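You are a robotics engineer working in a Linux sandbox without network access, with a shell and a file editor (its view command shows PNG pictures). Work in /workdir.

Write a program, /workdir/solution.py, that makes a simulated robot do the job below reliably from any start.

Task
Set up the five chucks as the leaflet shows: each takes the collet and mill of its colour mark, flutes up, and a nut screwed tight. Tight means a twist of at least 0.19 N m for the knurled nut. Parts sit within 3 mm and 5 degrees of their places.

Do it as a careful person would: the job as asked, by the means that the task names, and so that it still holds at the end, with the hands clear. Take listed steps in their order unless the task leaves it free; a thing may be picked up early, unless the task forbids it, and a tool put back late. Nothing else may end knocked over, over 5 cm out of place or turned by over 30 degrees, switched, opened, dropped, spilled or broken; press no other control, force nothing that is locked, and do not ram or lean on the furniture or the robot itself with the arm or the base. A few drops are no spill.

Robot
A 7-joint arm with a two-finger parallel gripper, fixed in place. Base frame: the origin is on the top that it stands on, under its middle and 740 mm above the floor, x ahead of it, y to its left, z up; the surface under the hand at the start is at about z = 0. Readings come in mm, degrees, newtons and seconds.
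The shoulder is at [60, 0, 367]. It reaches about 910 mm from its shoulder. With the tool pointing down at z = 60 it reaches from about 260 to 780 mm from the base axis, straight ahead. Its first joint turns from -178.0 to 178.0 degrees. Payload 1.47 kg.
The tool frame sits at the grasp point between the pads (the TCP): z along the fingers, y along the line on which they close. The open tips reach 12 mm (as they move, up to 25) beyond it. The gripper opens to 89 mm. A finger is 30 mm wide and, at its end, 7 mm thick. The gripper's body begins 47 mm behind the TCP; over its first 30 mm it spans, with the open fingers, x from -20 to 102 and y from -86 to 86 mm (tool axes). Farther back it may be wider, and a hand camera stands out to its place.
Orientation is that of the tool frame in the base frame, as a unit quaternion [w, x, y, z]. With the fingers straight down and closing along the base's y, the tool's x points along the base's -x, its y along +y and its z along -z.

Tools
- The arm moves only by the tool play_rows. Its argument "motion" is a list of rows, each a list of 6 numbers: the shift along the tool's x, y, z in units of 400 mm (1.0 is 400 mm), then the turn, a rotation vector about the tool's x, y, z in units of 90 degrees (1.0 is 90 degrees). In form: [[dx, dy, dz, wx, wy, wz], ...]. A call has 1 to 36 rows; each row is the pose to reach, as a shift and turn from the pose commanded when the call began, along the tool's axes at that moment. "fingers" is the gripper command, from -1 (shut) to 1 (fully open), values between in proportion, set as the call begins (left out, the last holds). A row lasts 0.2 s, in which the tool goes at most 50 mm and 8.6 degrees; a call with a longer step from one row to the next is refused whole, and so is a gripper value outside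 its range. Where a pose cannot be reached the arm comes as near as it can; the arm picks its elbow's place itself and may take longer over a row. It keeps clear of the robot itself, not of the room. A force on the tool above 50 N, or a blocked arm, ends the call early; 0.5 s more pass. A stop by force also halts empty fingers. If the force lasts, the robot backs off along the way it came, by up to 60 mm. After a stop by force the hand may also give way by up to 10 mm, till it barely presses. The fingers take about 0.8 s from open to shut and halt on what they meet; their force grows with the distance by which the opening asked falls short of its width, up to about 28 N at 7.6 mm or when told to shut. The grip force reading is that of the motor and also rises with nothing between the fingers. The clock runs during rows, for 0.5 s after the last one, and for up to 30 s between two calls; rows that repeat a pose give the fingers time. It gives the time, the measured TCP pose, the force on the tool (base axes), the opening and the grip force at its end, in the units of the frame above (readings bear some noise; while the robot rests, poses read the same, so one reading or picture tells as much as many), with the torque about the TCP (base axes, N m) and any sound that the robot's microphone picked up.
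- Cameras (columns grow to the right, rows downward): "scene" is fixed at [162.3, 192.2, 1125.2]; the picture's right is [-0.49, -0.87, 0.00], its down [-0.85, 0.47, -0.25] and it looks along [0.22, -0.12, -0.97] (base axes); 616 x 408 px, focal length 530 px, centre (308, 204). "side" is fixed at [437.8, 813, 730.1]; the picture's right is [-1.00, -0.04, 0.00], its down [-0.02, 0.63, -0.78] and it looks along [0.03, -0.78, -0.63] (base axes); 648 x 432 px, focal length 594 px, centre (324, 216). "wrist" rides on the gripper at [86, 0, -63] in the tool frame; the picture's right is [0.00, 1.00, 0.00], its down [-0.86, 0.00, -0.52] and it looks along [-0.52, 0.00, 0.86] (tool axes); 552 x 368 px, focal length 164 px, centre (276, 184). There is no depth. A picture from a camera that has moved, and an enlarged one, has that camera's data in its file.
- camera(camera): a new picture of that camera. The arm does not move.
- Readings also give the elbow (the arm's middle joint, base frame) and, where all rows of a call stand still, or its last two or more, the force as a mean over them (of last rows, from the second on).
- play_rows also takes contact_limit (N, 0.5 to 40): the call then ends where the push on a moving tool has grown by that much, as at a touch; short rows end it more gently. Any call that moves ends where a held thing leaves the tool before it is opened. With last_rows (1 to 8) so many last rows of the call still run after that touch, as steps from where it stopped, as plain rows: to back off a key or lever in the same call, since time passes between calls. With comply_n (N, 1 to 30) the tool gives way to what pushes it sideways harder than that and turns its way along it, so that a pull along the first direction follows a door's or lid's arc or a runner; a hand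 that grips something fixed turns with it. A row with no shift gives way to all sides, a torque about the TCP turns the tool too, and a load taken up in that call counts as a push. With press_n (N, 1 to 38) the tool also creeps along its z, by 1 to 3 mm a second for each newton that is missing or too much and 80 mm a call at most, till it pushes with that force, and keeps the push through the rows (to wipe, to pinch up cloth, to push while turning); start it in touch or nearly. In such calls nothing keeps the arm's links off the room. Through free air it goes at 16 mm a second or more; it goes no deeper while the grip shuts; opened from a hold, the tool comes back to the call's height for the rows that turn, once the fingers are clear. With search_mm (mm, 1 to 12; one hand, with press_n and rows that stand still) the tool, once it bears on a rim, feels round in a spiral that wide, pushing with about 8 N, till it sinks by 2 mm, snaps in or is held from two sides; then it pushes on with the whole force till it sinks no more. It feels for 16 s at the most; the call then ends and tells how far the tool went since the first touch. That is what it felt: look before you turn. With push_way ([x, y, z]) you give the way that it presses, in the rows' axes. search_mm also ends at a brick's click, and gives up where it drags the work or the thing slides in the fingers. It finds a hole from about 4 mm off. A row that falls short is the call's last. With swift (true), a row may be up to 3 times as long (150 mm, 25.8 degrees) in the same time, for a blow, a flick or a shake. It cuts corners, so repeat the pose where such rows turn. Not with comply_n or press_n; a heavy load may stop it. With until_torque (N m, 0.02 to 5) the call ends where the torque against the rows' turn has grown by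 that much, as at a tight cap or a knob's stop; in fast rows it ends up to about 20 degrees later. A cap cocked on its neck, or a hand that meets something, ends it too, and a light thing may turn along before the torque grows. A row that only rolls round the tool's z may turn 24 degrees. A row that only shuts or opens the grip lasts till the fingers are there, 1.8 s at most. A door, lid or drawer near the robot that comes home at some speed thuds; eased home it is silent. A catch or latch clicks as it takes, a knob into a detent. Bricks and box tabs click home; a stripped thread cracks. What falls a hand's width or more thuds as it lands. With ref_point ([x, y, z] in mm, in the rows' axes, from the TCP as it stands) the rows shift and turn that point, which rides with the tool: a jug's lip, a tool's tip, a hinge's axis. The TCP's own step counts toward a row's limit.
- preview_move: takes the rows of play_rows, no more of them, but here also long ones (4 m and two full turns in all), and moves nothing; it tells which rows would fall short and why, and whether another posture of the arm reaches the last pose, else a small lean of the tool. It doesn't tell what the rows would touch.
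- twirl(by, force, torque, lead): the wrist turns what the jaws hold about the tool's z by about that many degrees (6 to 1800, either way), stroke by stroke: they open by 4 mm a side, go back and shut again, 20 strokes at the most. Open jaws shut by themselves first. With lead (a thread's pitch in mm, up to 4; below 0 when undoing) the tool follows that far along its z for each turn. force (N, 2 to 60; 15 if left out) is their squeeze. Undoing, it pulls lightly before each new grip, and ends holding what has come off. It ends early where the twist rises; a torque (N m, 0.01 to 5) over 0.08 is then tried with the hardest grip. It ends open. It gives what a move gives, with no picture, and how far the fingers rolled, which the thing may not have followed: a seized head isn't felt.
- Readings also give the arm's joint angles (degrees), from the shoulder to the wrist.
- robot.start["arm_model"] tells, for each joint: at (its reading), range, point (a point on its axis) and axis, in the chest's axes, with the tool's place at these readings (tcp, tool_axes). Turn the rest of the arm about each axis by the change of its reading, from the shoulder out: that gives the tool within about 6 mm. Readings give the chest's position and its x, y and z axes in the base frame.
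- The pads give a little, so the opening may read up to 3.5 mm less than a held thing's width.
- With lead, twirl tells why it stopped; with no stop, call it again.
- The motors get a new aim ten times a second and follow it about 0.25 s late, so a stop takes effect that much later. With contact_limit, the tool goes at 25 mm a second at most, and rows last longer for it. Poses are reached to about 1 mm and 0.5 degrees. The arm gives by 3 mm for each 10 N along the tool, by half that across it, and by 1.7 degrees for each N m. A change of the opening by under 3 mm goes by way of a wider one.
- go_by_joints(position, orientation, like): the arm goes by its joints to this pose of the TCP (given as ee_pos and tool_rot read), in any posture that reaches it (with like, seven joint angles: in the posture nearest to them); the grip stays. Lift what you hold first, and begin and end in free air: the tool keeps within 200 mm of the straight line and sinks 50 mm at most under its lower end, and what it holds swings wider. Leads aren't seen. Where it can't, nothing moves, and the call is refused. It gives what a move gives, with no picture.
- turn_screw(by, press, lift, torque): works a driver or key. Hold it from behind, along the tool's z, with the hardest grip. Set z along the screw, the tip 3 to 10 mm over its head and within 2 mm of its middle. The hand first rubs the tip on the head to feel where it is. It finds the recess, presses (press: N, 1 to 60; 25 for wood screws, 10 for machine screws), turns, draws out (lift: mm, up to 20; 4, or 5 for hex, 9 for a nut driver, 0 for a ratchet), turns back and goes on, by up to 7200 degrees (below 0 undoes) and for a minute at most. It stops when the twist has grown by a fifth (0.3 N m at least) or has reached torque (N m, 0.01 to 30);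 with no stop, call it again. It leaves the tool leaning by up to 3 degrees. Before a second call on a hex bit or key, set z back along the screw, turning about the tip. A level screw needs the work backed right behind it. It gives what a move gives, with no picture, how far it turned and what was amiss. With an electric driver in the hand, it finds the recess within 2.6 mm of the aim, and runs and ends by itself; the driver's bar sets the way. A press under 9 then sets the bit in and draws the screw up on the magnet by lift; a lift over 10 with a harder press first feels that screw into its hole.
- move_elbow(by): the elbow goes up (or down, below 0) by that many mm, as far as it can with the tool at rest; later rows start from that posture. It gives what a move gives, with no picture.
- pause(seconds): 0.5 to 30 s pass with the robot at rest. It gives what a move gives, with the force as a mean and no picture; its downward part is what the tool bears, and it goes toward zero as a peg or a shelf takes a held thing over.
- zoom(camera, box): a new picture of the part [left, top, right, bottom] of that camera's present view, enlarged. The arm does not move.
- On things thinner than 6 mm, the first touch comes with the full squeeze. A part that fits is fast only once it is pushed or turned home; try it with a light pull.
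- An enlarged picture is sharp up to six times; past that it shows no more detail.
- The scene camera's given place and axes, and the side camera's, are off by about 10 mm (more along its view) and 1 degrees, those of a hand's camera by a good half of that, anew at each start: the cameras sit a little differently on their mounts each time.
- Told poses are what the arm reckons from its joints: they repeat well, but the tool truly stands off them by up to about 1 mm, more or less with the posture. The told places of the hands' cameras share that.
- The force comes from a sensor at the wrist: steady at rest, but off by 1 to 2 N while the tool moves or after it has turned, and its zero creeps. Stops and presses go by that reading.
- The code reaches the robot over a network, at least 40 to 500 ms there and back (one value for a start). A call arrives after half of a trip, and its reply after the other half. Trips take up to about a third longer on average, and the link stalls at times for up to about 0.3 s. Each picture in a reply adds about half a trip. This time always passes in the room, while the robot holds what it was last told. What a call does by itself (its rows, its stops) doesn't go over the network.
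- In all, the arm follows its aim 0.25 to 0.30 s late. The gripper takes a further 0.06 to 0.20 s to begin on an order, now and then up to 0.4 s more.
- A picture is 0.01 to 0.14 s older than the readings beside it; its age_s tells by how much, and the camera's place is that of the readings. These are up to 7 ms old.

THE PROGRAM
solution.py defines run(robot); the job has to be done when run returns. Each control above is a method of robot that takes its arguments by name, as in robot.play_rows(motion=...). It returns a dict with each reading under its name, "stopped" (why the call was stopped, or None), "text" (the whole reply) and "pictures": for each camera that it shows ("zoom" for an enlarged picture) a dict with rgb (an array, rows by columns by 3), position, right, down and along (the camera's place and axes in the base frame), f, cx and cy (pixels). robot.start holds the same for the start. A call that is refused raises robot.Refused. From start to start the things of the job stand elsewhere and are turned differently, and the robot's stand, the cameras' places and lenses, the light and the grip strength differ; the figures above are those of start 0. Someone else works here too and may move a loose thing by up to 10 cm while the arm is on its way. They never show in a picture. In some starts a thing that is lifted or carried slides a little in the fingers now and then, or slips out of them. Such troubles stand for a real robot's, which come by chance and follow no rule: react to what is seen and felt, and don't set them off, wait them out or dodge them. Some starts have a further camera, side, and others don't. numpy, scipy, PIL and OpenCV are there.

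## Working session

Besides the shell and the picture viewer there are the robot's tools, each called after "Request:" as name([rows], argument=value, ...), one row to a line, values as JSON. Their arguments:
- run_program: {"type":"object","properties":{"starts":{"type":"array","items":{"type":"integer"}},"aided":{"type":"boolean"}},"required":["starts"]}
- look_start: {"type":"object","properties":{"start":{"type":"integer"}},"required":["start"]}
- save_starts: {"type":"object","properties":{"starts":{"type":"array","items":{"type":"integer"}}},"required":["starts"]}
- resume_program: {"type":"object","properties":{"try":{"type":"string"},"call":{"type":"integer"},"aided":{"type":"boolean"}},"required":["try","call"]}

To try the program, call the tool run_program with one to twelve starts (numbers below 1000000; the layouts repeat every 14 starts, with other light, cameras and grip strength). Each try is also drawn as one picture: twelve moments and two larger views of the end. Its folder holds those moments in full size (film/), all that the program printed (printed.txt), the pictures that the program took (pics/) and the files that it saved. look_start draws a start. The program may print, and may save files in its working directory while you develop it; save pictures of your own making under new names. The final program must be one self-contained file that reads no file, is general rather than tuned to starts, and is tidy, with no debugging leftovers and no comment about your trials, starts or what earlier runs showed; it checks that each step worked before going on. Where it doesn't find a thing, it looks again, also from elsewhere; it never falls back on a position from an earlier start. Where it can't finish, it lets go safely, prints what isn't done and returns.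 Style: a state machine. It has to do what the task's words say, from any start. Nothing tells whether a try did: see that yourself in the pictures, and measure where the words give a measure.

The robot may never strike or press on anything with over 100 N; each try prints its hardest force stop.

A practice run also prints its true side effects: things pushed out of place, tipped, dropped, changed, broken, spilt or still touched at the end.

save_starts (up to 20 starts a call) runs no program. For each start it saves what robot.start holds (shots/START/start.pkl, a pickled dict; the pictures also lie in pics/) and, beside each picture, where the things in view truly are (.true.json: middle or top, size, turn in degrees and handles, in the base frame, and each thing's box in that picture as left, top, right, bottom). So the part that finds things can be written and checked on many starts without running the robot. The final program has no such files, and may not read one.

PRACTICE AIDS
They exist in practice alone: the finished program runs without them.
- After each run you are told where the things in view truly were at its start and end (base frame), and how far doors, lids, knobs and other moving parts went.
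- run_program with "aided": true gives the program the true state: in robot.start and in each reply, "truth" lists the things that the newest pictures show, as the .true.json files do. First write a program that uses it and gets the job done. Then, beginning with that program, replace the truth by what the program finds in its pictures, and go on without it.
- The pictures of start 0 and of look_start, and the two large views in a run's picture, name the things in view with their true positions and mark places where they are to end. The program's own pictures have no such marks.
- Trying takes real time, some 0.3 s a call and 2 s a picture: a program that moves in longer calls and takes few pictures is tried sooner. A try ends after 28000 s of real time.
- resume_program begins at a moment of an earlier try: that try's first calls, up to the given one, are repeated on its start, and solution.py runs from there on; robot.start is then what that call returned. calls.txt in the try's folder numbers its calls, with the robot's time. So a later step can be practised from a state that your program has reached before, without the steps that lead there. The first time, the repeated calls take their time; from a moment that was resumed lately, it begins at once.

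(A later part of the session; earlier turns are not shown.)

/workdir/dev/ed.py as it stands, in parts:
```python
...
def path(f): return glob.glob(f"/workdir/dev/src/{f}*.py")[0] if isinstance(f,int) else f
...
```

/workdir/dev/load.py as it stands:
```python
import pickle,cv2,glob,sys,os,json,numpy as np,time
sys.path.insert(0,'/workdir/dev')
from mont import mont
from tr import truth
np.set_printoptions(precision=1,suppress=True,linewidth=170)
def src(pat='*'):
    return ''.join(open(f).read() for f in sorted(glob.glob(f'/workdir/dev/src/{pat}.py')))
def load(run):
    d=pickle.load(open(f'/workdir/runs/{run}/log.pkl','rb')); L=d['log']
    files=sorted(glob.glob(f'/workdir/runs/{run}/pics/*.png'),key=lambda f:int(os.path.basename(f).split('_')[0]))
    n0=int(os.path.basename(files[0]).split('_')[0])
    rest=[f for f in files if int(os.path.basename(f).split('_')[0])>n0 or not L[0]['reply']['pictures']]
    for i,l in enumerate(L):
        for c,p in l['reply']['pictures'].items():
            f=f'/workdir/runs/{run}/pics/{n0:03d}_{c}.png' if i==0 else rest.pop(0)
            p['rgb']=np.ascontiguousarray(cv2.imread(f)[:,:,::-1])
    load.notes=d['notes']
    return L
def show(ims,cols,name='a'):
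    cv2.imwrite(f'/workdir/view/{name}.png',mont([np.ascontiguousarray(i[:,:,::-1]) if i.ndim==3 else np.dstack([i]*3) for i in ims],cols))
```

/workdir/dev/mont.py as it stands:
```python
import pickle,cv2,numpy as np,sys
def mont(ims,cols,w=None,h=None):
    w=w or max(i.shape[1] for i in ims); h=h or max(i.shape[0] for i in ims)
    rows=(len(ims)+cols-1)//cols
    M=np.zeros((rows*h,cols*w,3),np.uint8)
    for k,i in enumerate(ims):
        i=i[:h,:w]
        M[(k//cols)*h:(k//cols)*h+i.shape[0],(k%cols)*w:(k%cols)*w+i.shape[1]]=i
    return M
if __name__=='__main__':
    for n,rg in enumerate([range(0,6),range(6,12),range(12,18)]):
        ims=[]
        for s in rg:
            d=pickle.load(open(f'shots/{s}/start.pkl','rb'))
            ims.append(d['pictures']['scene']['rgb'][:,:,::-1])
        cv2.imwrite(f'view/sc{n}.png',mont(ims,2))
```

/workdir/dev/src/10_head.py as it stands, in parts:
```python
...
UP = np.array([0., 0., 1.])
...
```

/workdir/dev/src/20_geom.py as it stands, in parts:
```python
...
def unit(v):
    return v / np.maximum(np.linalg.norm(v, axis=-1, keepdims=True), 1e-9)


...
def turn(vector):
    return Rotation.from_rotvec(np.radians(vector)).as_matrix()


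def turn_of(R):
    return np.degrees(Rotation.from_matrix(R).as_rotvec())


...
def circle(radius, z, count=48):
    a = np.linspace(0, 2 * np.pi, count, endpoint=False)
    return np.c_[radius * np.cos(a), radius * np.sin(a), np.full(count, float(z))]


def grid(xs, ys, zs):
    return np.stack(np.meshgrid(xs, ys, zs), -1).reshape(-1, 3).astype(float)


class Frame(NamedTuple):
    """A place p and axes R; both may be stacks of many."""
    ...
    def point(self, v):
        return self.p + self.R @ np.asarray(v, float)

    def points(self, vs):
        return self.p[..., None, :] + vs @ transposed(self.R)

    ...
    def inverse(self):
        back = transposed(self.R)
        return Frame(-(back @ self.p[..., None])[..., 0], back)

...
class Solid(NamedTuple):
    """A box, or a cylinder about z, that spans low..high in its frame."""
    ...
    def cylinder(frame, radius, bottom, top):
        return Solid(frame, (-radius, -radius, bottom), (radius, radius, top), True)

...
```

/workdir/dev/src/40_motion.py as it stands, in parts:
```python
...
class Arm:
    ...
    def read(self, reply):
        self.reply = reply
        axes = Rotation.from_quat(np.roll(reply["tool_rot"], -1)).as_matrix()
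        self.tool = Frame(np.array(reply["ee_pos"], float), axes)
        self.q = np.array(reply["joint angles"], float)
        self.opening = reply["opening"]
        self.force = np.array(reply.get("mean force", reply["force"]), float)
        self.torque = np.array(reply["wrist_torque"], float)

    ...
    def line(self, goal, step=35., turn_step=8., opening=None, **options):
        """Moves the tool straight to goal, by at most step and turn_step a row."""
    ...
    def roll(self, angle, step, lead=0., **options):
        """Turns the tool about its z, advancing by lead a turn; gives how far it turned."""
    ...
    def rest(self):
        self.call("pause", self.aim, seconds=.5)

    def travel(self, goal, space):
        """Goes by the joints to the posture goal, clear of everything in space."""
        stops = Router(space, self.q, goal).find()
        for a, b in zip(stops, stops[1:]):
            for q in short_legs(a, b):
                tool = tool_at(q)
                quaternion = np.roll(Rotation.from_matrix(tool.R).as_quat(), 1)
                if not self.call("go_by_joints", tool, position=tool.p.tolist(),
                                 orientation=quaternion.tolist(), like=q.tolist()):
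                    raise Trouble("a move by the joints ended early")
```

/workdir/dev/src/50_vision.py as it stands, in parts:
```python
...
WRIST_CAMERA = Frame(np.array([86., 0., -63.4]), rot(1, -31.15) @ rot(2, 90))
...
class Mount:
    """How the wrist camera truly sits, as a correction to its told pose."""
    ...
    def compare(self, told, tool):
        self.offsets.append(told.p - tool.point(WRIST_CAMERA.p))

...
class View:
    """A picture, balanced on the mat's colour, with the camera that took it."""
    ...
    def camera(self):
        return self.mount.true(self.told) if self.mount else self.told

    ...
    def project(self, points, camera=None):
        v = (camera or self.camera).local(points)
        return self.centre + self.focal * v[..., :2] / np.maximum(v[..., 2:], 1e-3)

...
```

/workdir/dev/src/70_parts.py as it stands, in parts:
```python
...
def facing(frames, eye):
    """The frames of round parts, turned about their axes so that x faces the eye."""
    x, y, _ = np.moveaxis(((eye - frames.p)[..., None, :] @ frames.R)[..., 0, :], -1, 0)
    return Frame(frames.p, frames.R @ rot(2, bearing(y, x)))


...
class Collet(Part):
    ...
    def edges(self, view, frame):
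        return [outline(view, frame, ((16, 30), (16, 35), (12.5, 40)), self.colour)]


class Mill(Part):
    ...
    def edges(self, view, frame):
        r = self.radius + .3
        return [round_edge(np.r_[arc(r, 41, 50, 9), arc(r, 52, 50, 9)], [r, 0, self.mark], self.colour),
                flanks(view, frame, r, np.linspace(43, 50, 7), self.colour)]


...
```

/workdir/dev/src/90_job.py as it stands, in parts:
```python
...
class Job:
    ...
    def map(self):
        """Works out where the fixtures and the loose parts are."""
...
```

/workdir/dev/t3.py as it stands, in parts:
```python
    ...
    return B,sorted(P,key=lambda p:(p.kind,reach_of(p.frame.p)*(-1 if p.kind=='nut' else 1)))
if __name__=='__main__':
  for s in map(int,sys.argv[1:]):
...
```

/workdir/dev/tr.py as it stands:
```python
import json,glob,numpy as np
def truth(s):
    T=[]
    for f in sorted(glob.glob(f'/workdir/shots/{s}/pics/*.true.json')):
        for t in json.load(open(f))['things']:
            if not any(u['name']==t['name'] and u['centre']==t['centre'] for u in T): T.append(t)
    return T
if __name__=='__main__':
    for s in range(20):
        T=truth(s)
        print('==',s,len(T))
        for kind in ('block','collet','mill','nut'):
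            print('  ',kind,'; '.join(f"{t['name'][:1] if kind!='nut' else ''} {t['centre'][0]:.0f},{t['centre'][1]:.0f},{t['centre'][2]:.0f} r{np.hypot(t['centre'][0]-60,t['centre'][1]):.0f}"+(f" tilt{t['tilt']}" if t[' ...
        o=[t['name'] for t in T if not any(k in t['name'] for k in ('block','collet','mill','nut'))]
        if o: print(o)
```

```bash
cd /workdir/dev && cat > lg.py <<'EOF'
from load import *
exec(src())
def thaw(x):
    if isinstance(x,dict) and 'F' in x: return Frame(*x['F'])
    if isinstance(x,list): return [thaw(y) for y in x]
    return x
def toolof(r): return Frame(np.array(r['ee_pos']),Rotation.from_quat(np.roll(r['tool_rot'],-1)).as_matrix())
class Run:
    def __init__(s,name):
        s.name=name=name if '_start' in name else name.replace('_','_start')
        d=pickle.load(open(f'/workdir/runs/{name}/log.pkl','rb')); s.L=d['log']; s.N=thaw(d['notes']); s.m=Mount()
        files=sorted(glob.glob(f'/workdir/runs/{name}/pics/*.png'),key=lambda f:int(os.path.basename(f).split('_')[0]))
        n0=int(os.path.basename(files[0]).split('_')[0]); rest=[f for f in files if int(os.path.basename(f).split('_')[0])>n0 or not s.L[0]['reply']['pictures']]
        for i,l in enumerate(s.L):
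            r=l['reply']
            if 'ee_pos' in r: tool,o,q=toolof(r),r['opening'],np.array(r['joint angles'])
            l['tool'],l['opening'],l['q']=tool,o,q
            for c,p in r['pictures'].items():
                p['file']=f'/workdir/runs/{name}/pics/{n0:03d}_{c}.png' if i==0 else rest.pop(0)
                if c=='wrist' or l['kw'].get('camera')=='wrist': s.m.compare(Frame(np.array(p['position'])),tool); l['pic']=p
        for n in s.notes('mount'): s.m.error=n[2]
        s.gain=1.
        W=[i for i,l in enumerate(s.L) if l['name']=='camera' and 'pic' in l][:7]
        if W: s.gain=np.median([s.view(i).gain*np.ones(3) for i in W],0)
    def notes(s,*k): return [n for n in s.N if n[1] in k]
    def view(s,i):
        while 'pic' not in s.L[i]: i-=1
        p=s.L[i]['pic']; return View(dict(p,rgb=np.ascontiguousarray(cv2.imread(p['file'])[:,:,::-1])),s.m,s.L[i]['opening'],s.gain)
    def brief(s,i):
        l=s.L[i]; r=l['reply']; kw={k:(np.round(v,1).tolist() if k in('like','position') else v) for k,v in l['kw'].items() if k not in('motion','orientation','camera','position')}
        if 'motion' in l['kw']: kw['m']=(len(l['kw']['motion']),(np.array(l['kw']['motion'][-1])*[400,400,400,90,90,90]).round(1).tolist())
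        x=[t[:90] for t in r.get('text','').split('\n') if any(w in t for w in('stop','reach','sound','went','hear'))]
        return ' '.join(map(str,[i,l['name'],kw,'->',r.get('refused','')]+([r['ee_pos'],'F',r['force'],'o',r['opening'],l['q'].round()] if 'ee_pos' in r else [])+x))
def draw(v,solids,im=None,col=(255,0,255)):
    im=v.rgb.clip(0,255).astype(np.uint8) if im is None else im
    for s in solids:
        if s.round:
            for z in (s.low[2],s.high[2]): cv2.polylines(im,[np.int32(np.clip(v.project(s.frame.points(circle(s.high[0],z))),-5e3,5e3)*16)],True,col,1,cv2.LINE_AA,4)
        else:
            P=grid(*zip(s.low,s.high)); u=np.int32(np.clip(v.project(s.frame.points(P)),-5e3,5e3)*16)
            for i in range(8):
                for j in range(i):
                    if (P[i]!=P[j]).sum()==1: cv2.line(im,tuple(u[i]),tuple(u[j]),col,1,cv2.LINE_AA,4)
    return im
if __name__=='__main__':
    R=Run(sys.argv[1])
    if len(sys.argv)>2:
        for i in range(int(sys.argv[2]),int(sys.argv[3])):
            for n in R.notes('state','trouble'):
                if n[0]==i: print('  #',n[1:])
            print(R.brief(i))
    else:
        for n in R.notes('trouble'): print(n)
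EOF
for s in 8 13 3; do python lg.py 010_$s; done; python - <<'EOF'
from lg import *
R=Run('010_2'); import collections
T=collections.defaultdict(list)
for a,b in zip(R.L,R.L[1:]): T[(b['name'],[x for x in b['stack'] if x in('survey','calibrate','approach','grasp','carry','insert','tighten','verify','park','map')][-1:][0] if len(b['stack'])>2 and any(x in('survey','calibrate','approach','grasp','carry','insert','tighten','verify','park','map') for x in b['stack']) else '')].append(b['wall']-a['wall'])
for k,v in T.items(): print(k,len(v),round(sum(v)))
print([(n[0],round(R.L[min(n[0],len(R.L)-1)]['wall']%1e5)) for n in R.notes('state')[:1]])
for s in (2,7,4,8,13,3):
    R=Run(f'010_{s}'); print(s,round(R.L[0]['wall']%1e5),round(R.L[-1]['wall']%1e5))
EOF
```

```text
[109, 'trouble', 'GRASP', 'truly, the collet of the yellow chuck is off by [-35.  79.  -0.] tilt 0']
[186, 'trouble', 'GRASP', 'a move through free air ended early']
[227, 'trouble', 'INSERT', 'the mill of the green chuck does not go home']
[252, 'trouble', 'CARRY', 'a move by the joints ended early']
[139, 'trouble', 'CARRY', 'go_by_joints was refused: it found no way there; nothing moved']
[140, 'trouble', 'CARRY', 'go_by_joints was refused: it found no way there; nothing moved']
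[141, 'trouble', 'CARRY', 'go_by_joints was refused: it found no way there; nothing moved']
[396, 'trouble', 'CARRY', 'go_by_joints was refused: it found no way there; nothing moved']
[397, 'trouble', 'CARRY', 'go_by_joints was refused: it found no way there; nothing moved']
[398, 'trouble', 'CARRY', 'go_by_joints was refused: it found no way there; nothing moved']
('play_rows', 'survey') 1 1
('go_by_joints', 'survey') 4 8
('camera', 'survey') 4 5
('zoom', 'survey') 8 7
('go_by_joints', 'calibrate') 10 27
('zoom', 'calibrate') 6 6
('go_by_joints', 'map') 2 18
('zoom', 'map') 2 2
('play_rows', 'approach') 16 55
('go_by_joints', 'approach') 25 46
('zoom', 'approach') 16 14
('play_rows', 'grasp') 101 176
('zoom', 'grasp') 16 15
('go_by_joints', 'carry') 29 88
('zoom', 'insert') 30 30
('play_rows', 'insert') 64 285
('play_rows', 'verify') 15 21
('zoom', 'verify') 15 15
('play_rows', 'park') 4 8
('play_rows', 'tighten') 140 549
('go_by_joints', '') 1 2
('zoom', '') 1 1
[(1, 89764)]
2 89763 91140
7 89739 91339
4 89763 91116
8 89738 91557
13 89738 90032
3 89739 90832
```

```bash
cd /workdir/dev && python lg.py 010_8 103 109 | cut -c1-260; python lg.py 010_8 180 190 | cut -c1-330;  python lg.py 010_8 221 228 | cut -c1-330; python lg.py 010_8 249 255 | cut -c1-330; python lg.py 010_13 134 139 | cut -c1-260; python lg.py 010_3 386 396 | cut -c1-260
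```

```text
103 go_by_joints {'like': [-78.7, -6.3, -1.4, 163.4, -0.4, 22.8, -16.0]} ->  [111.6, -295.6, 131.7] F [0.2, -0.2, 0.0] o 44.1 [-76.  -6.  -4. 163.  -1.  23. -16.]
104 zoom {'box': [224, 137, 332, 209]} -> 
  # ['state', 'GRASP', 'collet of the yellow chuck']
105 play_rows {'m': (1, [-0.6, 0.6, -0.0, 0.0, -0.0, -0.0])} ->  [111.5, -295.1, 131.7] F [0.3, -0.1, 0.0] o 44.1 [-76.  -6.  -4. 164.  -1.  23. -16.]
106 play_rows {'contact_limit': 5, 'm': (2, [0.0, -0.0, 60.0, 0.0, 0.0, 0.0])} ->  [111.1, -296.0, 71.9] F [0.2, -0.1, 0.1] o 44.1 [-76.  10.  -3. 162.   5.   8. -20.]
107 play_rows {'contact_limit': 5, 'm': (1, [0.0, 0.0, 20.0, 0.0, 0.0, 0.0])} ->  [111.2, -295.8, 51.5] F [-0.1, 0.0, 0.1] o 44.1 [-78.  15.  -1. 161.   6.   4. -21.]
108 zoom {'box': [211, 177, 345, 267]} -> 
180 play_rows {'contact_limit': 5, 'm': (2, [0.0, -0.0, 60.0, 0.0, 0.0, 0.0])} ->  [416.4, 31.7, 115.5] F [0.0, 0.0, -0.2] o 20.1 [  3.   6.   2. 152.  -0.  22.  13.]
181 play_rows {'contact_limit': 5, 'm': (1, [0.0, 0.0, 32.0, 0.0, 0.0, 0.0])} ->  [417.0, 32.0, 83.9] F [-0.1, 0.3, 0.1] o 20.1 [  4.  13.   1. 152.  -1.  16.  14.]
182 zoom {'box': [209, 173, 346, 264]} -> 
183 play_rows {'fingers': -1.0, 'm': (1, [0.0, 0.0, 0.0, 0.0, 0.0, 0.0])} ->  [416.7, 32.0, 83.9] F [0.1, 0.2, 0.1] o 8.0 [  4.  13.   1. 152.  -1.  15.  13.]
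184 play_rows {'m': (2, [-0.5, 0.0, -32.0, 0.0, 0.0, 0.0])} ->  [415.5, 31.7, 115.4] F [0.1, -0.2, 0.0] o 0.0 [  3.   6.   2. 152.  -0.  22.  13.]
185 play_rows {'m': (3, [0.0, 0.0, -60.0, 0.0, 0.0, 0.0])} ->  [417.7, 32.0, 116.5] F [1.5, 0.6, 1.6] o 0.0 [  3.   6.   2. 152.  -0.  22.  13.] stopped in row 1: the held thing left the tool; the commanded pose is now the measured one
  # ['trouble', 'GRASP', 'a move through free air ended early']
  # ['state', 'RECOVER', 'mill of the yellow chuck']
186 play_rows {'fingers': -0.5495495495495495, 'm': (1, [0.0, 0.0, 0.0, 0.0, 0.0, 0.0])} ->  [416.1, 31.9, 115.2] F [0.2, 0.1, 0.3] o 20.1 [  3.   6.   2. 152.  -0.  22.  13.]
  # ['state', 'CHOOSE', 'mill of the yellow chuck']
  # ['state', 'APPROACH', 'mill of the white chuck']
187 play_rows {'fingers': -0.4144144144144144, 'm': (1, [0.0, 0.0, 0.0, 0.0, 0.0, 0.0])} ->  [416.1, 31.8, 115.2] F [0.3, -0.1, 0.5] o 25.8 [  3.   6.   2. 152.  -0.  22.  13.]
188 go_by_joints {'like': [2.6, -15.9, 3.0, 161.8, 1.5, 34.1, -14.5]} ->  [360.5, 28.0, 176.2] F [0.1, 0.2, 0.2] o 25.8 [  4. -16.   1. 162.   0.  34. -14.]
189 zoom {'box': [223, 135, 330, 207]} -> 
221 zoom {'box': [167, 142, 386, 288]} -> 
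222 play_rows {'m': (1, [2.6, -0.0, -1.4, 0.1, 0.4, -0.0])} ->  [243.3, -344.1, 203.8] F [0.0, 0.1, -2.4] o 16.0 [-37.   2. -26. 135.   5.  52.  15.]
223 play_rows {'m': (1, [2.8, 0.0, 16.8, -0.0, -0.0, 0.0])} ->  [242.3, -343.5, 187.3] F [-0.4, -0.1, -2.6] o 16.0 [-37.   5. -26. 136.   7.  49.  14.]
224 play_rows {'contact_limit': 4, 'm': (2, [7.9, 0.1, 46.3, -0.0, -0.0, 0.0])} ->  [242.6, -344.6, 181.5] F [-0.1, 0.2, -2.5] o 16.0 [-37.   6. -26. 136.   7.  48.  13.] stopped in row 1: the force on the tool changed by as much as was asked; the commanded pos
225 play_rows {'press_n': 5, 'search_mm': 3, 'push_way': [0.16668833701729296, -0.00015602652450918963, 0.9860096216356782], 'm': (10, [0, 0, 0, 0, 0, 0])} ->  [241.0, -343.4, 180.3] F [1.9, -0.5, 2.9] o 15.6 [-37.   5. -27. 137.   8.  48.  13.] the tool went since the first touch: [-2.1, 2.0, -1.0]
226 play_rows {'contact_limit': 4, 'm': (2, [6.6, 0.2, 39.9, 0.0, 0.0, 0.0])} ->  [240.0, -342.4, 180.0] F [0.1, 0.6, -1.4] o 15.6 [-37.   5. -27. 136.   7.  48.  14.] stopped in row 1: the force on the tool changed by as much as was asked; the commanded pos
  # ['trouble', 'INSERT', 'the mill of the green chuck does not go home']
  # ['state', 'RECOVER', 'mill of the green chuck']
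227 play_rows {'m': (2, [-1.7, -2.4, -23.9, 0.1, 0.1, -0.2])} ->  [243.0, -344.7, 204.0] F [0.0, 0.2, -2.6] o 15.6 [-37.   2. -27. 135.   5.  52.  15.]
249 play_rows {'m': (2, [-10.9, 0.0, -30.1, 0.0, 0.0, 0.0])} ->  [251.2, 19.6, 115.5] F [0.1, 0.2, -0.6] o 9.5 [ -8.  -9.  12. 168.   8.  41.   4.]
250 play_rows {'m': (3, [-0.0, 0.0, -60.0, 0.0, 0.0, 0.0])} ->  [271.8, 16.8, 172.2] F [-0.9, 0.5, -0.4] o 0.0 [ -8. -18.  10. 162.   8.  56.   4.]
  # ['state', 'CARRY', 'mill of the blue chuck']
251 go_by_joints {'like': [-60.8, 23.2, -4.8, 105.9, 0.0, 70.9, -5.5]} ->  [271.8, 16.8, 172.3] F [-0.2, 0.2, -0.1] o 0.0 [ -8. -18.  10. 162.   8.  56.   4.] stopped: the held thing left the tool; the commanded pose is now the measured one
  # ['trouble', 'CARRY', 'a move by the joints ended early']
  # ['state', 'RECOVER', 'mill of the blue chuck']
252 play_rows {'fingers': -0.5045045045045045, 'm': (1, [0.0, 0.0, 0.0, 0.0, 0.0, 0.0])} ->  [271.8, 16.8, 172.4] F [0.0, 0.2, -0.2] o 22.0 [ -8. -18.  10. 162.   8.  56.   4.]
  # ['state', 'CHOOSE', 'mill of the blue chuck']
  # ['state', 'APPROACH', 'mill of the red chuck']
253 play_rows {'fingers': -0.45945945945945943, 'm': (1, [0.0, 0.0, 0.0, 0.0, 0.0, 0.0])} ->  [271.8, 16.8, 172.3] F [-0.4, 0.2, -0.2] o 23.9 [ -8. -18.  10. 162.   8.  56.   4.]
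254 go_by_joints {'like': [10.4, -14.8, -1.4, 161.7, -1.6, 63.1, -1.0]} ->  [228.2, 23.0, 166.7] F [-0.2, 0.2, -0.1] o 23.9 [ 10. -15.  -0. 162.  -1.  63.  -1.]
134 play_rows {'m': (4, [-6.4, -42.4, -48.8, 0.0, 0.0, 0.0])} ->  [691.3, -481.8, 95.7] F [-0.1, 0.0, -1.6] o 30.9 [-12.  84. -41.  45. -14.  40.  88.]
  # ['state', 'CARRY', 'collet of the white chuck']
135 go_by_joints {'like': [-9.1, 39.0, -17.5, 109.2, 43.8, 2.4, 50.2]} ->  [624.0, -332.6, 152.3] F [0.3, -0.1, -1.5] o 30.9 [ -9.  39. -18. 109.  43.   3.  51.]
136 go_by_joints {'like': [-21.8, 17.5, -0.0, 111.2, -0.0, 51.3, 50.2]} ->  [552.3, -197.2, 230.7] F [0.4, -0.4, -1.8] o 30.9 [-21.  18.  -1. 111.   0.  51.  50.]
137 go_by_joints {'like': [-9.4, 24.8, 12.2, 132.6, 61.2, -4.5, 31.4]} ->  [572.2, -46.4, 118.8] F [0.0, -0.1, -1.8] o 30.9 [ -9.  25.  12. 133.  60.  -4.  32.]
138 go_by_joints {'like': [-3.2, 28.4, 18.4, 143.3, 91.9, -32.3, 21.9]} -> it found no way there; nothing moved
386 zoom {'box': [207, 123, 349, 218]} -> 
  # ['state', 'GRASP', 'nut of the yellow chuck']
387 play_rows {'m': (1, [-0.6, -1.1, -0.0, -0.0, -0.0, 0.0])} ->  [264.3, -84.3, 105.0] F [-1.8, -0.7, -0.4] o 66.0 [  38.   24.  -76.  156. -126.  -29.   11.]
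388 play_rows {'contact_limit': 5, 'm': (2, [0.0, 0.0, 60.0, 0.0, 0.0, 0.0])} ->  [263.8, -84.8, 44.6] F [0.4, -0.3, 0.3] o 66.0 [ -0.  22. -39. 162. -92. -14. -28.]
389 play_rows {'contact_limit': 5, 'm': (1, [0.0, 0.0, 12.0, 0.0, 0.0, 0.0])} ->  [263.6, -84.2, 32.8] F [0.1, 0.1, -0.1] o 66.0 [  8.  28. -45. 165. -75. -20. -42.]
390 zoom {'box': [198, 163, 362, 272]} -> 
391 play_rows {'fingers': -1.0, 'm': (1, [0.0, 0.0, 0.0, 0.0, 0.0, 0.0])} ->  [264.1, -84.2, 33.6] F [-0.4, -0.2, 1.1] o 54.0 [  8.  28. -45. 165. -75. -20. -42.]
392 play_rows {'m': (1, [0.2, 0.4, -12.0, 0.0, 0.0, 0.0])} ->  [264.2, -84.1, 45.2] F [-0.2, 0.0, -1.8] o 54.0 [  4.  23. -43. 163. -91. -15. -28.]
393 play_rows {'m': (3, [0.0, 0.0, -60.0, 0.0, 0.0, 0.0])} ->  [263.8, -84.0, 105.0] F [-0.1, -0.3, -2.0] o 54.0 [  37.   23.  -74.  155. -128.  -28.   14.]
  # ['state', 'CARRY', 'nut of the yellow chuck']
394 go_by_joints {'like': [30.7, 18.3, -88.7, 146.7, -148.9, -37.0, 13.9]} ->  [225.8, -176.3, 164.5] F [0.2, 0.1, -1.7] o 54.0 [  32.   20.  -90.  147. -147.  -37.   12.]
395 go_by_joints {'like': [52.7, -6.6, -64.1, 149.3, -97.9, 6.4, -19.1]} -> it found no way there; nothing moved
```

```bash
cd /workdir/dev && python - <<'EOF'
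from lg import *
R=Run('010_2')
for n in R.notes('stroke','creep','tight')[:24]: print(n[1],np.round(n[2:5],2).tolist(),n[5] if len(n)>5 else '')
for s in (2,7,4,8,3):
    R=Run(f'010_{s}'); print(s,'mount',R.m.error.round(2).tolist(),[np.round(n[2:],2).tolist() for n in R.notes('tight')])
    print('   foot',[round(n[2]-n[3],1) for n in R.notes('foot')])
    print('   ',[n[2:] for n in R.notes('block fit','leaflet fit')][2:])
EOF
```

```text
stroke [240.0, 0.0, 0.04] [ 0.3 -3.  -0.1]
stroke [240.0, 0.0, 0.03] [ 0.  -3.1  0. ]
stroke [240.0, -0.01, 0.05] [ 0.3 -2.9  0.2]
stroke [240.0, 0.0, 0.04] [ 1.6 -3.5 -0.1]
stroke [111.15, -0.02, -0.2] [-0.3  0.4  1.1]
creep [113.15, -0.02, 0.25] [ 0.  -0.2  0. ]
creep [115.15, -0.02, 0.27] [ 0.2 -0.2 -0.1]
creep [117.15, -0.02, 0.29] [-0.1 -0.1  0.1]
tight [1077.15, 0.31] 
stroke [240.0, 0.03, -0.04] [ 0.1 -2.5  0.1]
stroke [240.0, -0.03, 0.03] [-2.7 -1.8  0.1]
stroke [240.0, -0.01, 0.03] [-2.4 -2.   0.3]
stroke [240.0, 0.01, 0.0] [-2.9 -1.5  0. ]
stroke [107.99, 0.0, -0.22] [0.6 0.7 0.5]
creep [109.99, 0.0, 0.23] [ 0.  -0.1  0.1]
creep [111.99, 0.0, 0.27] [-0.2 -0.2  0. ]
creep [113.99, 0.0, 0.29] [-0.1  0.   0. ]
creep [115.99, 0.0, 0.32] [ 0.  -0.1  0. ]
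tight [1075.99, 0.32] 
stroke [240.0, 0.0, 0.01] [-2.7 -4.5 -0.4]
stroke [240.0, 0.01, 0.03] [-2.6 -2.   2.1]
stroke [240.0, -0.02, 0.04] [-2.9 -3.4  0.5]
stroke [240.0, -0.03, 0.01] [-2.7 -4.3  0. ]
stroke [104.48, -0.01, -0.2] [-1.8  1.3  1.1]
2 mount [-5.81, 3.27, -2.26, 0.1, -0.05, -0.18] [[1077.15, 0.31], [1075.99, 0.32], [1074.48, 0.31], [1065.89, 0.32], [1083.03, 0.32]]
   foot [np.float64(0.1), np.float64(0.1), np.float64(-0.1), np.float64(0.3), np.float64(0.1), np.float64(38.9), np.float64(-0.7), np.float64(-0.3), np.float64(-0.4), np.float64(0.4), np.float64(38.6), np.float64(0.0), np.float64(-0.5), np.float64(-0.3), np.float64(-0.7), np.float64(-0.1), np.float64(-0.7)]
    [[[0.99, -4.02, -0.21, -3.0, 2.9, -1.83, 0.07, -0.08, 0.17], np.float64(0.99)], [[-1.49, -2.09, 0.26, -5.87, 3.31, -2.25, 0.11, -0.05, -0.17], np.float64(0.95)], [[-0.0, -0.01, 0.02, -5.81, 3.27, -2.26, 0.1, -0.05, -0.18], np.float64(0.96)], [[-0.4, 3.3, -0.3], np.float64(0.54)], [[-1.27, 5.19, 0.02], np.float64(0.96)]]
7 mount [0.21, -3.6, 16.89, -0.26, 0.04, -0.1] [[1074.8, 0.31], [1087.41, 0.31], [1082.01, 0.32], [1067.03, 0.3], [1082.75, 0.69]]
   foot [np.float64(-0.1), np.float64(-0.2), np.float64(-0.5), np.float64(-0.3), np.float64(0.0), np.float64(39.7), np.float64(-0.4), np.float64(38.8), np.float64(-1.0), np.float64(39.2), np.float64(-0.8), np.float64(-0.3), np.float64(39.5), np.float64(-1.0), np.float64(0.1), np.float64(0.3), np.float64(-0.4), np.float64(-0.1), np.float64(0.3)]
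    [[[5.41, 0.61, 0.09, 1.3, -0.12, 17.24, -0.72, 0.11, -0.2], np.float64(0.88)], [[-6.76, 4.01, -0.34, 0.3, -4.0, 16.77, -0.54, 0.09, 0.09], np.float64(0.82)], [[-0.21, 0.02, 0.21, 0.21, -3.6, 16.89, -0.26, 0.04, -0.1], np.float64(0.98)], [[0.3, 1.4, 0.1], np.float64(0.38)], [[0.9, 0.91, 0.58], np.float64(0.98)]]
4 mount [0.23, -8.69, -1.71, -0.23, -0.15, -0.37] [[1085.48, 0.32], [1074.54, 0.3], [1097.39, 0.39], [1075.6, 0.3]]
   foot [np.float64(0.1), np.float64(0.2), np.float64(-0.6), np.float64(0.4), np.float64(38.5), np.float64(-1.1), np.float64(39.0), np.float64(-1.0), np.float64(0.2), np.float64(-0.5), np.float64(0.4), np.float64(-0.3), np.float64(0.8), np.float64(-0.1)]
    [[[-4.65, 2.55, 0.14, 0.99, -3.72, -2.28, 0.14, 0.05, -0.17], np.float64(1.0)], [[-2.73, -2.09, 0.19, 0.15, -8.62, -1.76, -0.22, -0.15, -0.36], np.float64(0.97)], [[0.01, -0.03, 0.01, 0.23, -8.69, -1.71, -0.23, -0.15, -0.37], np.float64(1.0)], [[0.9, 2.7, -0.5], np.float64(0.54)], [[2.25, 2.8, 0.47], np.float64(1.0)]]
8 mount [0.34, -7.2, -5.56, -0.59, -0.64, -0.03] [[1083.55, 0.33], [1072.05, 0.31], [1077.97, 0.32], [1068.0, 0.34], [1061.44, 0.31]]
   foot [np.float64(0.3), np.float64(0.0), np.float64(-0.0), np.float64(0.0), np.float64(0.2), np.float64(0.7), np.float64(39.7), np.float64(38.2), np.float64(39.8), np.float64(-0.1), np.float64(39.3), np.float64(-0.2), np.float64(0.3), np.float64(0.2), np.float64(0.0), np.float64(-0.2), np.float64(0.7), np.float64(0.1), np.float64(-0.2)]
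    [[[-0.99, 6.08, -0.32, -0.65, -3.08, -6.01, -0.28, -0.49, 0.16], np.float64(0.99)], [[1.11, 0.1, 0.18, 0.35, -7.11, -5.53, -0.57, -0.64, -0.04], np.float64(1.0)], [[0.02, 0.01, -0.01, 0.34, -7.2, -5.56, -0.59, -0.64, -0.03], np.float64(0.99)], [[0.2, 3.6, 0.2], np.float64(0.52)], [[1.0, 4.04, 0.31], np.float64(0.99)], [[-0.3, 2.4, 0.1], np.float64(0.62)], [[0.11, 2.77, -0.32], np.float64(1.0)], [[-0.1, 2.2, -0.3], np.float64(0.61)], [[-2.96, 4.51, 0.28], np.float64(0.99)]]
3 mount [-0.91, 1.9, 1.18, 0.15, -0.19, 0.06] [[1067.73, 0.32], [1072.07, 0.3], [1072.04, 0.36]]
   foot [np.float64(-0.1), np.float64(0.0), np.float64(-0.5), np.float64(-0.1), np.float64(0.1), np.float64(0.0), np.float64(38.5), np.float64(-1.2), np.float64(-0.6), np.float64(-0.3), np.float64(0.6), np.float64(-0.2), np.float64(-0.9), np.float64(-0.5)]
    [[[-0.2, 0.96, -0.13, -0.41, 1.7, 1.89, 0.08, -0.09, 0.12], np.float64(1.0)], [[-0.82, 1.59, 0.02, -0.73, 1.51, 1.24, 0.11, -0.22, 0.08], np.float64(1.0)], [[0.01, -0.23, 0.01, -0.91, 1.9, 1.18, 0.15, -0.19, 0.06], np.float64(0.98)], [[-1.1, 2.6, 0.0], np.float64(0.42)], [[-1.28, 4.68, 0.25], np.float64(0.98)]]
```

```bash
cd /workdir/dev && cat > p1.py <<'EOF'
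from lg import *
KIND={K.kind:K for K in (Collet,Mill,Nut)}
def cases(R):
    st=None
    for n in R.N:
        if n[1]=='state': st=n[2]
        if n[1] in('T locate','T held'):
            yield dict(i=n[0]-1,state=st,held=n[1]=='T held',part=KIND[n[2]](n[3]),frame=n[4],reach=n[5],seen=n[6],true=n[7],tilt=n[8])
if __name__=='__main__':
  import collections
  for s in sys.argv[1:]:
    R=Run(s); D=collections.defaultdict(list)
    for c in cases(R):
        T=R.L[c['i']]['tool']; h=unit(T.R[:,0]*[1,1,0]); A=np.array([h,np.cross(h,UP),UP])
        D[(c['part'].kind,c['state'],c['held'])].append('none' if c['seen'] is None else ','.join('%.1f'%x for x in (A@(c['seen'].p-c['true'].p))[:2+c['held']]))
    print(s)
    for k,v in D.items(): print('  ',*k,' '.join(v))
EOF
python p1.py 010_2 010_7 010_4 010_8
```

```text
010_2
   collet APPROACH False -0.8,-1.0 -0.7,-1.7 -0.3,-1.3 0.2,-1.9 -0.2,-1.9
   collet GRASP False -0.4,-1.2 -0.7,-1.7 -0.4,-1.5 0.0,-1.7 0.1,-1.9
   collet INSERT True -1.2,-1.8,-1.1 -1.1,-1.0,-0.9 -0.6,-1.8,-1.4 -1.7,-1.5,-1.6 -1.0,-0.8,-0.7
   collet VERIFY False 0.0,-1.4 0.7,-1.1 -0.1,-1.2 -0.5,-1.3 0.2,-1.0
   mill APPROACH False 0.3,-2.4 -0.5,-1.7 -0.4,-2.3 0.6,-2.1 0.3,-1.9
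   mill GRASP False -0.4,-2.4 -0.9,-1.7 -0.9,-2.2 none -0.6,-2.0
   mill INSERT True -1.1,-1.9,-0.4 -1.1,-0.5,-0.3 -1.4,-1.6,-0.6 1.0,-0.3,0.7 -0.0,-1.0,-0.1
   collet INSERT False 0.6,-1.7 -0.9,-0.4 0.3,-1.2 none -0.2,-1.2
   mill VERIFY False -0.0,7.3 -3.6,-10.7 -2.5,-7.8 0.6,1.7 none
   nut APPROACH False 0.1,-1.4 8.0,-2.6 -0.8,-0.9 -0.0,-0.6 0.4,-0.5 -0.2,-0.6
   nut GRASP False 1.4,-1.0 -0.1,-0.8 -0.6,-0.7 0.2,-0.8 0.5,-0.6 0.1,-0.4
   nut INSERT True 0.1,0.4,-1.1 -0.2,0.3,-0.9 0.6,0.6,-0.1 0.1,0.1,-0.8 0.0,-0.9,-1.4
   nut VERIFY False -0.5,-1.3 -0.2,-1.3 -0.3,-0.9 -0.2,-1.1 -0.5,-0.9
010_7
   collet APPROACH False 0.8,0.8 0.8,-0.0 -0.1,0.2 0.8,0.4 1.1,0.9
   collet GRASP False 0.5,0.7 0.1,-0.5 -0.6,0.1 0.2,0.0 0.1,0.3
   collet INSERT True -1.0,0.7,-0.2 -0.9,1.0,-0.3 -1.1,-0.2,-1.0 -0.5,1.1,-0.3 -0.1,0.7,0.5
   collet VERIFY False 0.4,0.3 0.8,0.2 -0.4,0.7 0.3,0.5 -0.6,0.4
   mill APPROACH False 0.5,0.1 -0.4,0.5 0.3,0.6 -4.4,-13.6 0.5,1.0
   mill GRASP False 0.1,0.1 -1.2,0.6 -0.3,0.5 none -0.4,0.4
   mill INSERT True -1.8,0.6,-0.2 -1.9,0.0,-0.3 -1.6,1.2,-1.2 -1.0,1.1,-0.1 -1.3,-1.8,-0.2
   collet INSERT False 1.4,0.6 0.7,0.4 0.5,0.7 -0.8,0.4 -0.5,0.8
   mill VERIFY False 1.1,9.6 0.6,-7.6 -0.4,5.6 -1.2,8.6 none
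   nut APPROACH False -0.5,-0.5 1.1,0.8 0.7,0.6 -0.1,0.2 0.2,0.5 0.3,0.9 1.0,0.4
   nut GRASP False -0.8,-0.7 4.5,0.4 0.6,0.7 0.1,-0.4 0.4,0.2 -0.3,0.6 1.0,-0.1
   nut INSERT True -1.3,0.9,0.4 -1.3,0.8,-0.4 -1.2,1.2,-0.1 -1.0,0.8,0.0 -1.2,0.8,-0.1
   nut VERIFY False -0.5,0.4 0.4,0.4 0.3,0.4 -0.1,0.6 0.6,1.1
010_4
   collet APPROACH False 1.1,0.8 0.3,0.8 0.5,0.5 1.0,0.3
   collet GRASP False 0.8,0.6 0.1,0.9 0.1,0.6 0.1,0.6
   collet INSERT True -0.4,0.1,-0.5 -0.8,0.1,-1.1 0.3,0.1,-1.0 -0.1,0.3,0.5
   collet VERIFY False 1.3,0.8 0.6,0.3 0.5,0.5 -0.5,0.0
   mill APPROACH False 0.8,0.3 -0.2,1.1 -0.2,1.2 -0.5,0.9
   mill GRASP False 0.3,0.6 -0.5,0.9 none -0.7,0.9
   mill INSERT True -0.8,0.7,0.2 -2.0,0.8,-0.2 -0.7,-0.2,-0.5 -0.0,1.0,0.0
   collet INSERT False 1.3,1.5 0.7,0.6 -0.5,0.2 0.3,0.4
   mill VERIFY False 0.7,-7.3 1.1,-9.1 -1.9,-6.6 none
   nut APPROACH False 1.6,0.8 12.7,1.1 0.1,1.0 1.0,0.4 0.7,0.7 2.0,-0.3 1.2,-0.0
   nut GRASP False 5.1,0.7 0.6,1.0 0.4,0.5 0.8,0.4 0.7,0.7 1.5,0.0 1.1,-0.4
   nut INSERT True -0.6,0.2,0.2 -1.4,-0.1,-0.4 -1.7,-0.0,-0.6 -0.6,-0.1,-0.2
   nut VERIFY False -0.1,0.4 0.0,0.2 0.5,1.1 0.3,0.9
010_8
   collet APPROACH False -0.1,0.2 -0.0,-0.0 0.2,-0.4 -0.6,0.6 -0.7,1.1 -0.3,1.2
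   collet GRASP False -0.6,0.2 0.2,0.3 -0.2,-0.2 none -3.0,0.9 -1.8,0.9
   collet INSERT True -1.3,0.7,-0.0 -1.2,0.4,-0.5 -1.3,0.3,-0.6 -0.5,0.5,-0.3 -0.9,0.6,-0.2
   collet VERIFY False 0.5,0.4 -0.8,0.5 0.6,0.3 1.1,1.2 4.4,0.9
   mill APPROACH False -0.4,0.3 none -0.0,0.0 -0.3,0.3 0.8,0.2 -0.9,0.4 0.3,-0.1
   mill GRASP False -0.8,0.3 none -1.2,-0.2 -1.1,0.3 -0.1,0.3 -1.9,0.3 -0.3,0.0
   mill INSERT True -0.1,2.0,0.2 -2.0,0.5,-0.5 -2.4,0.9,-1.0 -1.7,0.6,0.4 -2.8,1.1,0.0 -2.0,2.1,1.1
   collet INSERT False -0.7,0.4 1.9,0.1 1.2,0.2 1.5,0.5 0.9,1.0 -0.3,0.2
   mill VERIFY False -0.4,0.8 0.1,5.4 -0.5,0.3 -2.8,-7.4 none
   nut APPROACH False -0.6,1.0 0.0,1.1 -0.4,0.5 -0.7,0.1 1.7,0.2 -0.7,0.9 -0.8,-0.0 0.0,0.6
   nut GRASP False -0.6,1.2 -0.0,0.9 3.5,-0.2 -0.6,0.3 -2.6,0.4 -0.4,0.7 1.1,-0.3 0.3,0.5
   nut INSERT True -0.7,-0.4,0.1 -0.9,-0.2,0.2 -0.6,0.0,0.1 -0.8,-0.4,-0.8 -0.1,-0.3,-0.1
   nut VERIFY False 0.2,0.4 -0.7,0.6 -0.2,0.4 -0.5,0.5 -0.0,0.4
```

```bash
cd /workdir/dev && cat > p2.py <<'EOF'
from p1 import *
def overlay(v,part,frame,im=None,col=(255,0,255)):
    im=(255*(v.rgb.clip(0,255)/255)**.65).astype(np.uint8) if im is None else im
    f=facing(frame,v.camera.p)
    for e in part.edges(v,f):
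        for u in v.project(f.points(e.points)): cv2.circle(im,tuple(np.int32(np.clip(u,-1e4,1e4)*16)),12,col,-1,cv2.LINE_AA,4)
    return im
if __name__=='__main__':
  ims=[]
  for s in sys.argv[1:]:
    R=Run(s); o=[]
    feet=R.notes('foot')
    for c in cases(R):
        if c['held']:
            T=R.L[c['i']]['tool']; p=c['part']; a=T.inverse()@c['frame']; b=T.inverse()@c['seen']
            f=[n for n in feet if n[0]>c['i']][0]
            o.append('%s%s %s%s'%(p.kind[0],p.colour[0],','.join('%.1f'%x for x in b.point(UP*p.mark)-a.point(UP*p.mark)),' MISS'+str(R.L[f[0]]['reply'].get('the tool went since the first touch')@T.R) if f[2]-f[3]>20 else ''))
            if p.kind=='mill':
                v=R.view(c['i']); im=overlay(v,p,c['seen']); im=draw(v,[Solid.cylinder(c['seen'],p.radius,0,p.height)],im,(0,255,255)); ims.append(im[:,140:410])
    print(s,' | '.join(o))
  show(ims,5)
EOF
python p2.py 010_2 010_7
```

```text
010_2 cg -0.9,-0.4,0.2 | cb -0.8,-0.4,0.9 | cy -0.4,-0.2,0.9 | cr -1.4,-0.4,1.2 | cw -0.6,-0.2,0.4 | mr -0.1,-0.5,0.8 MISS[-1.3  0.1  0.3] | mb 0.1,-0.0,0.5 | mg -0.4,-0.1,0.1 | mw -0.1,-0.7,-0.3 | my -0.2,0.2,-0.3 MISS[-0.1 -1.3  0.2] | nr -0.6,-0.1,0.6 | ny -0.9,-0.1,0.8 | nb -0.6,-0.2,1.0 | ng -0.6,-0.0,0.2 | nw -1.3,0.2,0.9
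010_7 cg -0.7,0.8,1.0 | cr -0.8,0.5,0.8 | cy -0.7,0.5,-0.1 | cb -0.9,0.5,0.2 | cw 0.7,0.9,-1.0 | mr -0.4,0.6,0.8 MISS[-1.3 -1.3  0.1] | mb -0.2,0.0,0.8 MISS[-2.2 -0.3 40.1] | mg -0.8,0.8,0.6 MISS[-1.  -1.7  0.1] | mw -1.0,0.7,-0.4 | my -0.1,-1.0,-0.1 MISS[-1.7 -2.5  0.4] | nb -1.0,0.6,0.1 | nr 0.4,-0.0,0.3 | ny -1.2,-0.1,0.6 | ng -0.9,0.3,0.3 | nw -1.4,0.8,0.0
```

View /workdir/view/a.png

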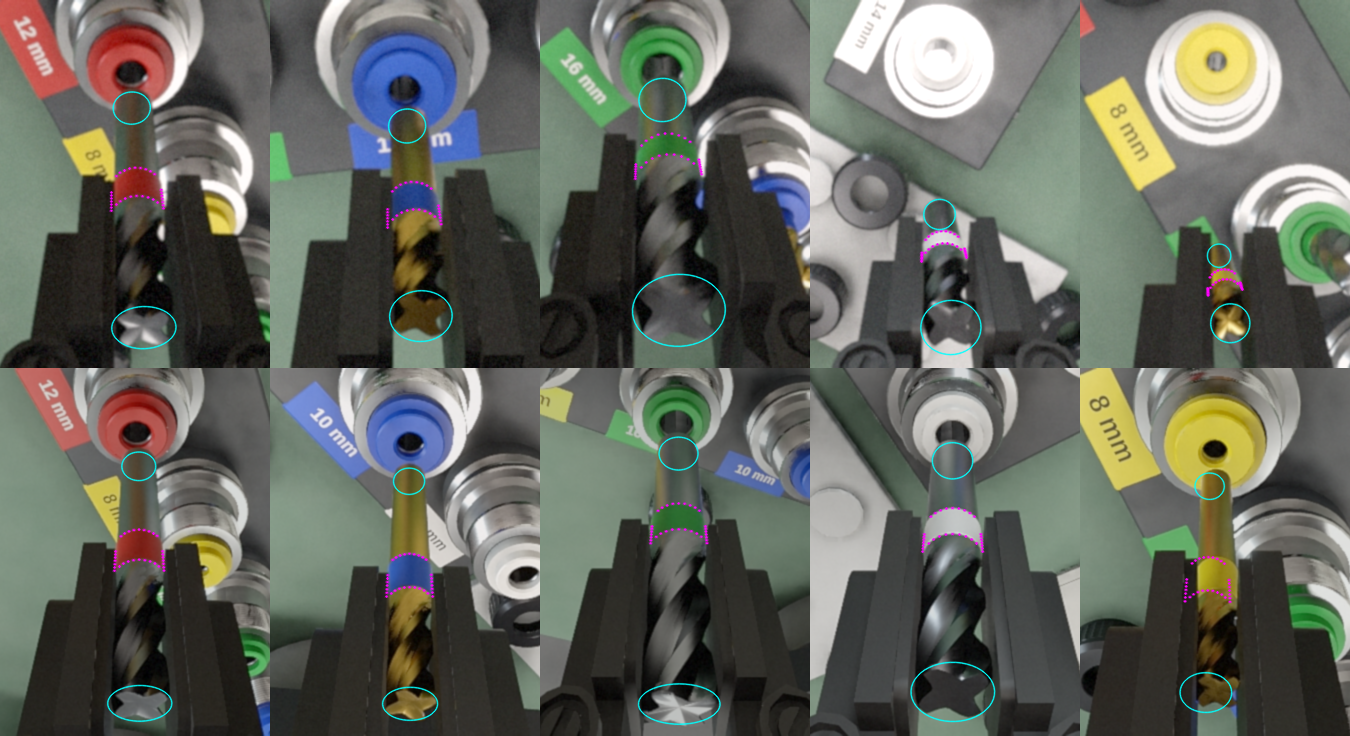

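```bash
cd /workdir/dev && cat > p3.py <<'EOF'
from p1 import *
np.set_printoptions(precision=2)
for s in sys.argv[1:]:
    R=Run(s); aim=None; E=[];C=[];RC=[];RE=[];K=[];DC=[]
    for i,l in enumerate(R.L):
        r=l['reply']
        if l['name']=='go_by_joints' and 'ee_pos' in r: aim=Frame(np.array(l['kw']['position']),Rotation.from_quat(np.roll(l['kw']['orientation'],-1)).as_matrix()); last='j'
        if l['name']=='play_rows' and aim is not None:
            m=np.array(l['kw']['motion'][-1]); aim=aim@Frame(m[:3]*400,turn(m[3:]*90)); last='r'
            if 'stopped' in r.get('text','') or 'press_n' in l['kw']: aim=None
        if 'pic' in l and aim is not None:
            p=l['pic']; u,_,vt=np.linalg.svd(np.c_[p['right'],p['down'],p['along']]); T=Frame(np.array(p['position']),u@vt)@WRIST_CAMERA.inverse()
            E.append(l['tool'].p-aim.p); C.append(T.p-aim.p); RC.append(turn_of(aim.R.T@T.R)); RE.append(turn_of(aim.R.T@l['tool'].R)); K.append(last)
    E,C,RC,RE,K=map(np.array,(E,C,RC,RE,K))
    for k in 'jr':
        m=K==k; print(s,k,m.sum(),'ee',E[m].mean(0),E[m].std(0),'cam',C[m].mean(0),C[m].std(0),'rotcam',RC[m].mean(0),RC[m].std(0),'rotee',RE[m].std(0),(E-C)[m].std(0))
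EOF
python p3.py 010_2 010_7 010_4 010_8 010_3
```

```text
010_2 j 67 ee [ 0.06  0.22 -0.05] [0.35 0.52 0.27] cam [-0.35  1.18  0.  ] [0.34 0.5  0.28] rotcam [0.01 0.02 0.01] [0.11 0.14 0.14] rotee [0.13 0.14 0.15] [0.23 0.24 0.26]
010_2 r 21 ee [-0.18  0.05 -0.01] [0.25 0.35 0.22] cam [-0.55  1.04  0.05] [0.28 0.34 0.24] rotcam [ 0.02  0.04 -0.  ] [0.11 0.11 0.13] rotee [0.13 0.11 0.14] [0.21 0.15 0.18]
010_7 j 68 ee [ 0.06  0.15 -0.04] [0.39 0.51 0.4 ] cam [ 0.83 -0.73 -0.04] [0.49 0.43 0.38] rotcam [-0.04  0.02  0.05] [0.13 0.14 0.13] rotee [0.15 0.13 0.14] [0.29 0.24 0.31]
010_7 r 22 ee [-0.05  0.07  0.02] [0.25 0.28 0.37] cam [ 0.81 -0.82 -0.09] [0.26 0.23 0.27] rotcam [-0.04  0.06  0.01] [0.13 0.1  0.14] rotee [0.12 0.11 0.12] [0.18 0.2  0.2 ]
010_4 j 60 ee [-0.05  0.05 -0.03] [0.52 0.58 0.39] cam [ 1.12 -0.61  0.13] [0.48 0.56 0.34] rotcam [-0.01  0.01  0.  ] [0.1  0.12 0.12] rotee [0.12 0.15 0.12] [0.25 0.32 0.27]
010_4 r 19 ee [-0.05  0.01 -0.08] [0.37 0.26 0.33] cam [ 1.08 -0.69  0.01] [0.37 0.28 0.34] rotcam [-0.01 -0.   -0.02] [0.1  0.11 0.11] rotee [0.11 0.14 0.11] [0.3  0.17 0.35]
010_8 j 96 ee [-0.    0.02 -0.11] [0.55 0.49 0.41] cam [-1.07  0.08  0.06] [0.43 0.54 0.33] rotcam [ 0.07 -0.04 -0.05] [0.14 0.13 0.14] rotee [0.16 0.13 0.14] [0.41 0.33 0.27]
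010_8 r 32 ee [0.1  0.15 0.02] [0.27 0.35 0.27] cam [-1.08  0.2   0.13] [0.31 0.36 0.29] rotcam [ 0.02 -0.07 -0.06] [0.1  0.11 0.12] rotee [0.09 0.12 0.13] [0.21 0.27 0.2 ]
010_3 j 60 ee [0.01 0.05 0.14] [0.43 0.44 0.3 ] cam [-0.14  1.24  0.3 ] [0.45 0.38 0.3 ] rotcam [-0.01 -0.08 -0.01] [0.12 0.16 0.13] rotee [0.12 0.17 0.16] [0.26 0.32 0.32]
010_3 r 19 ee [ 0.08 -0.14  0.09] [0.26 0.28 0.27] cam [-0.15  1.13  0.23] [0.26 0.26 0.23] rotcam [-0.03 -0.09  0.03] [0.15 0.11 0.11] rotee [0.13 0.11 0.11] [0.26 0.19 0.24]
```

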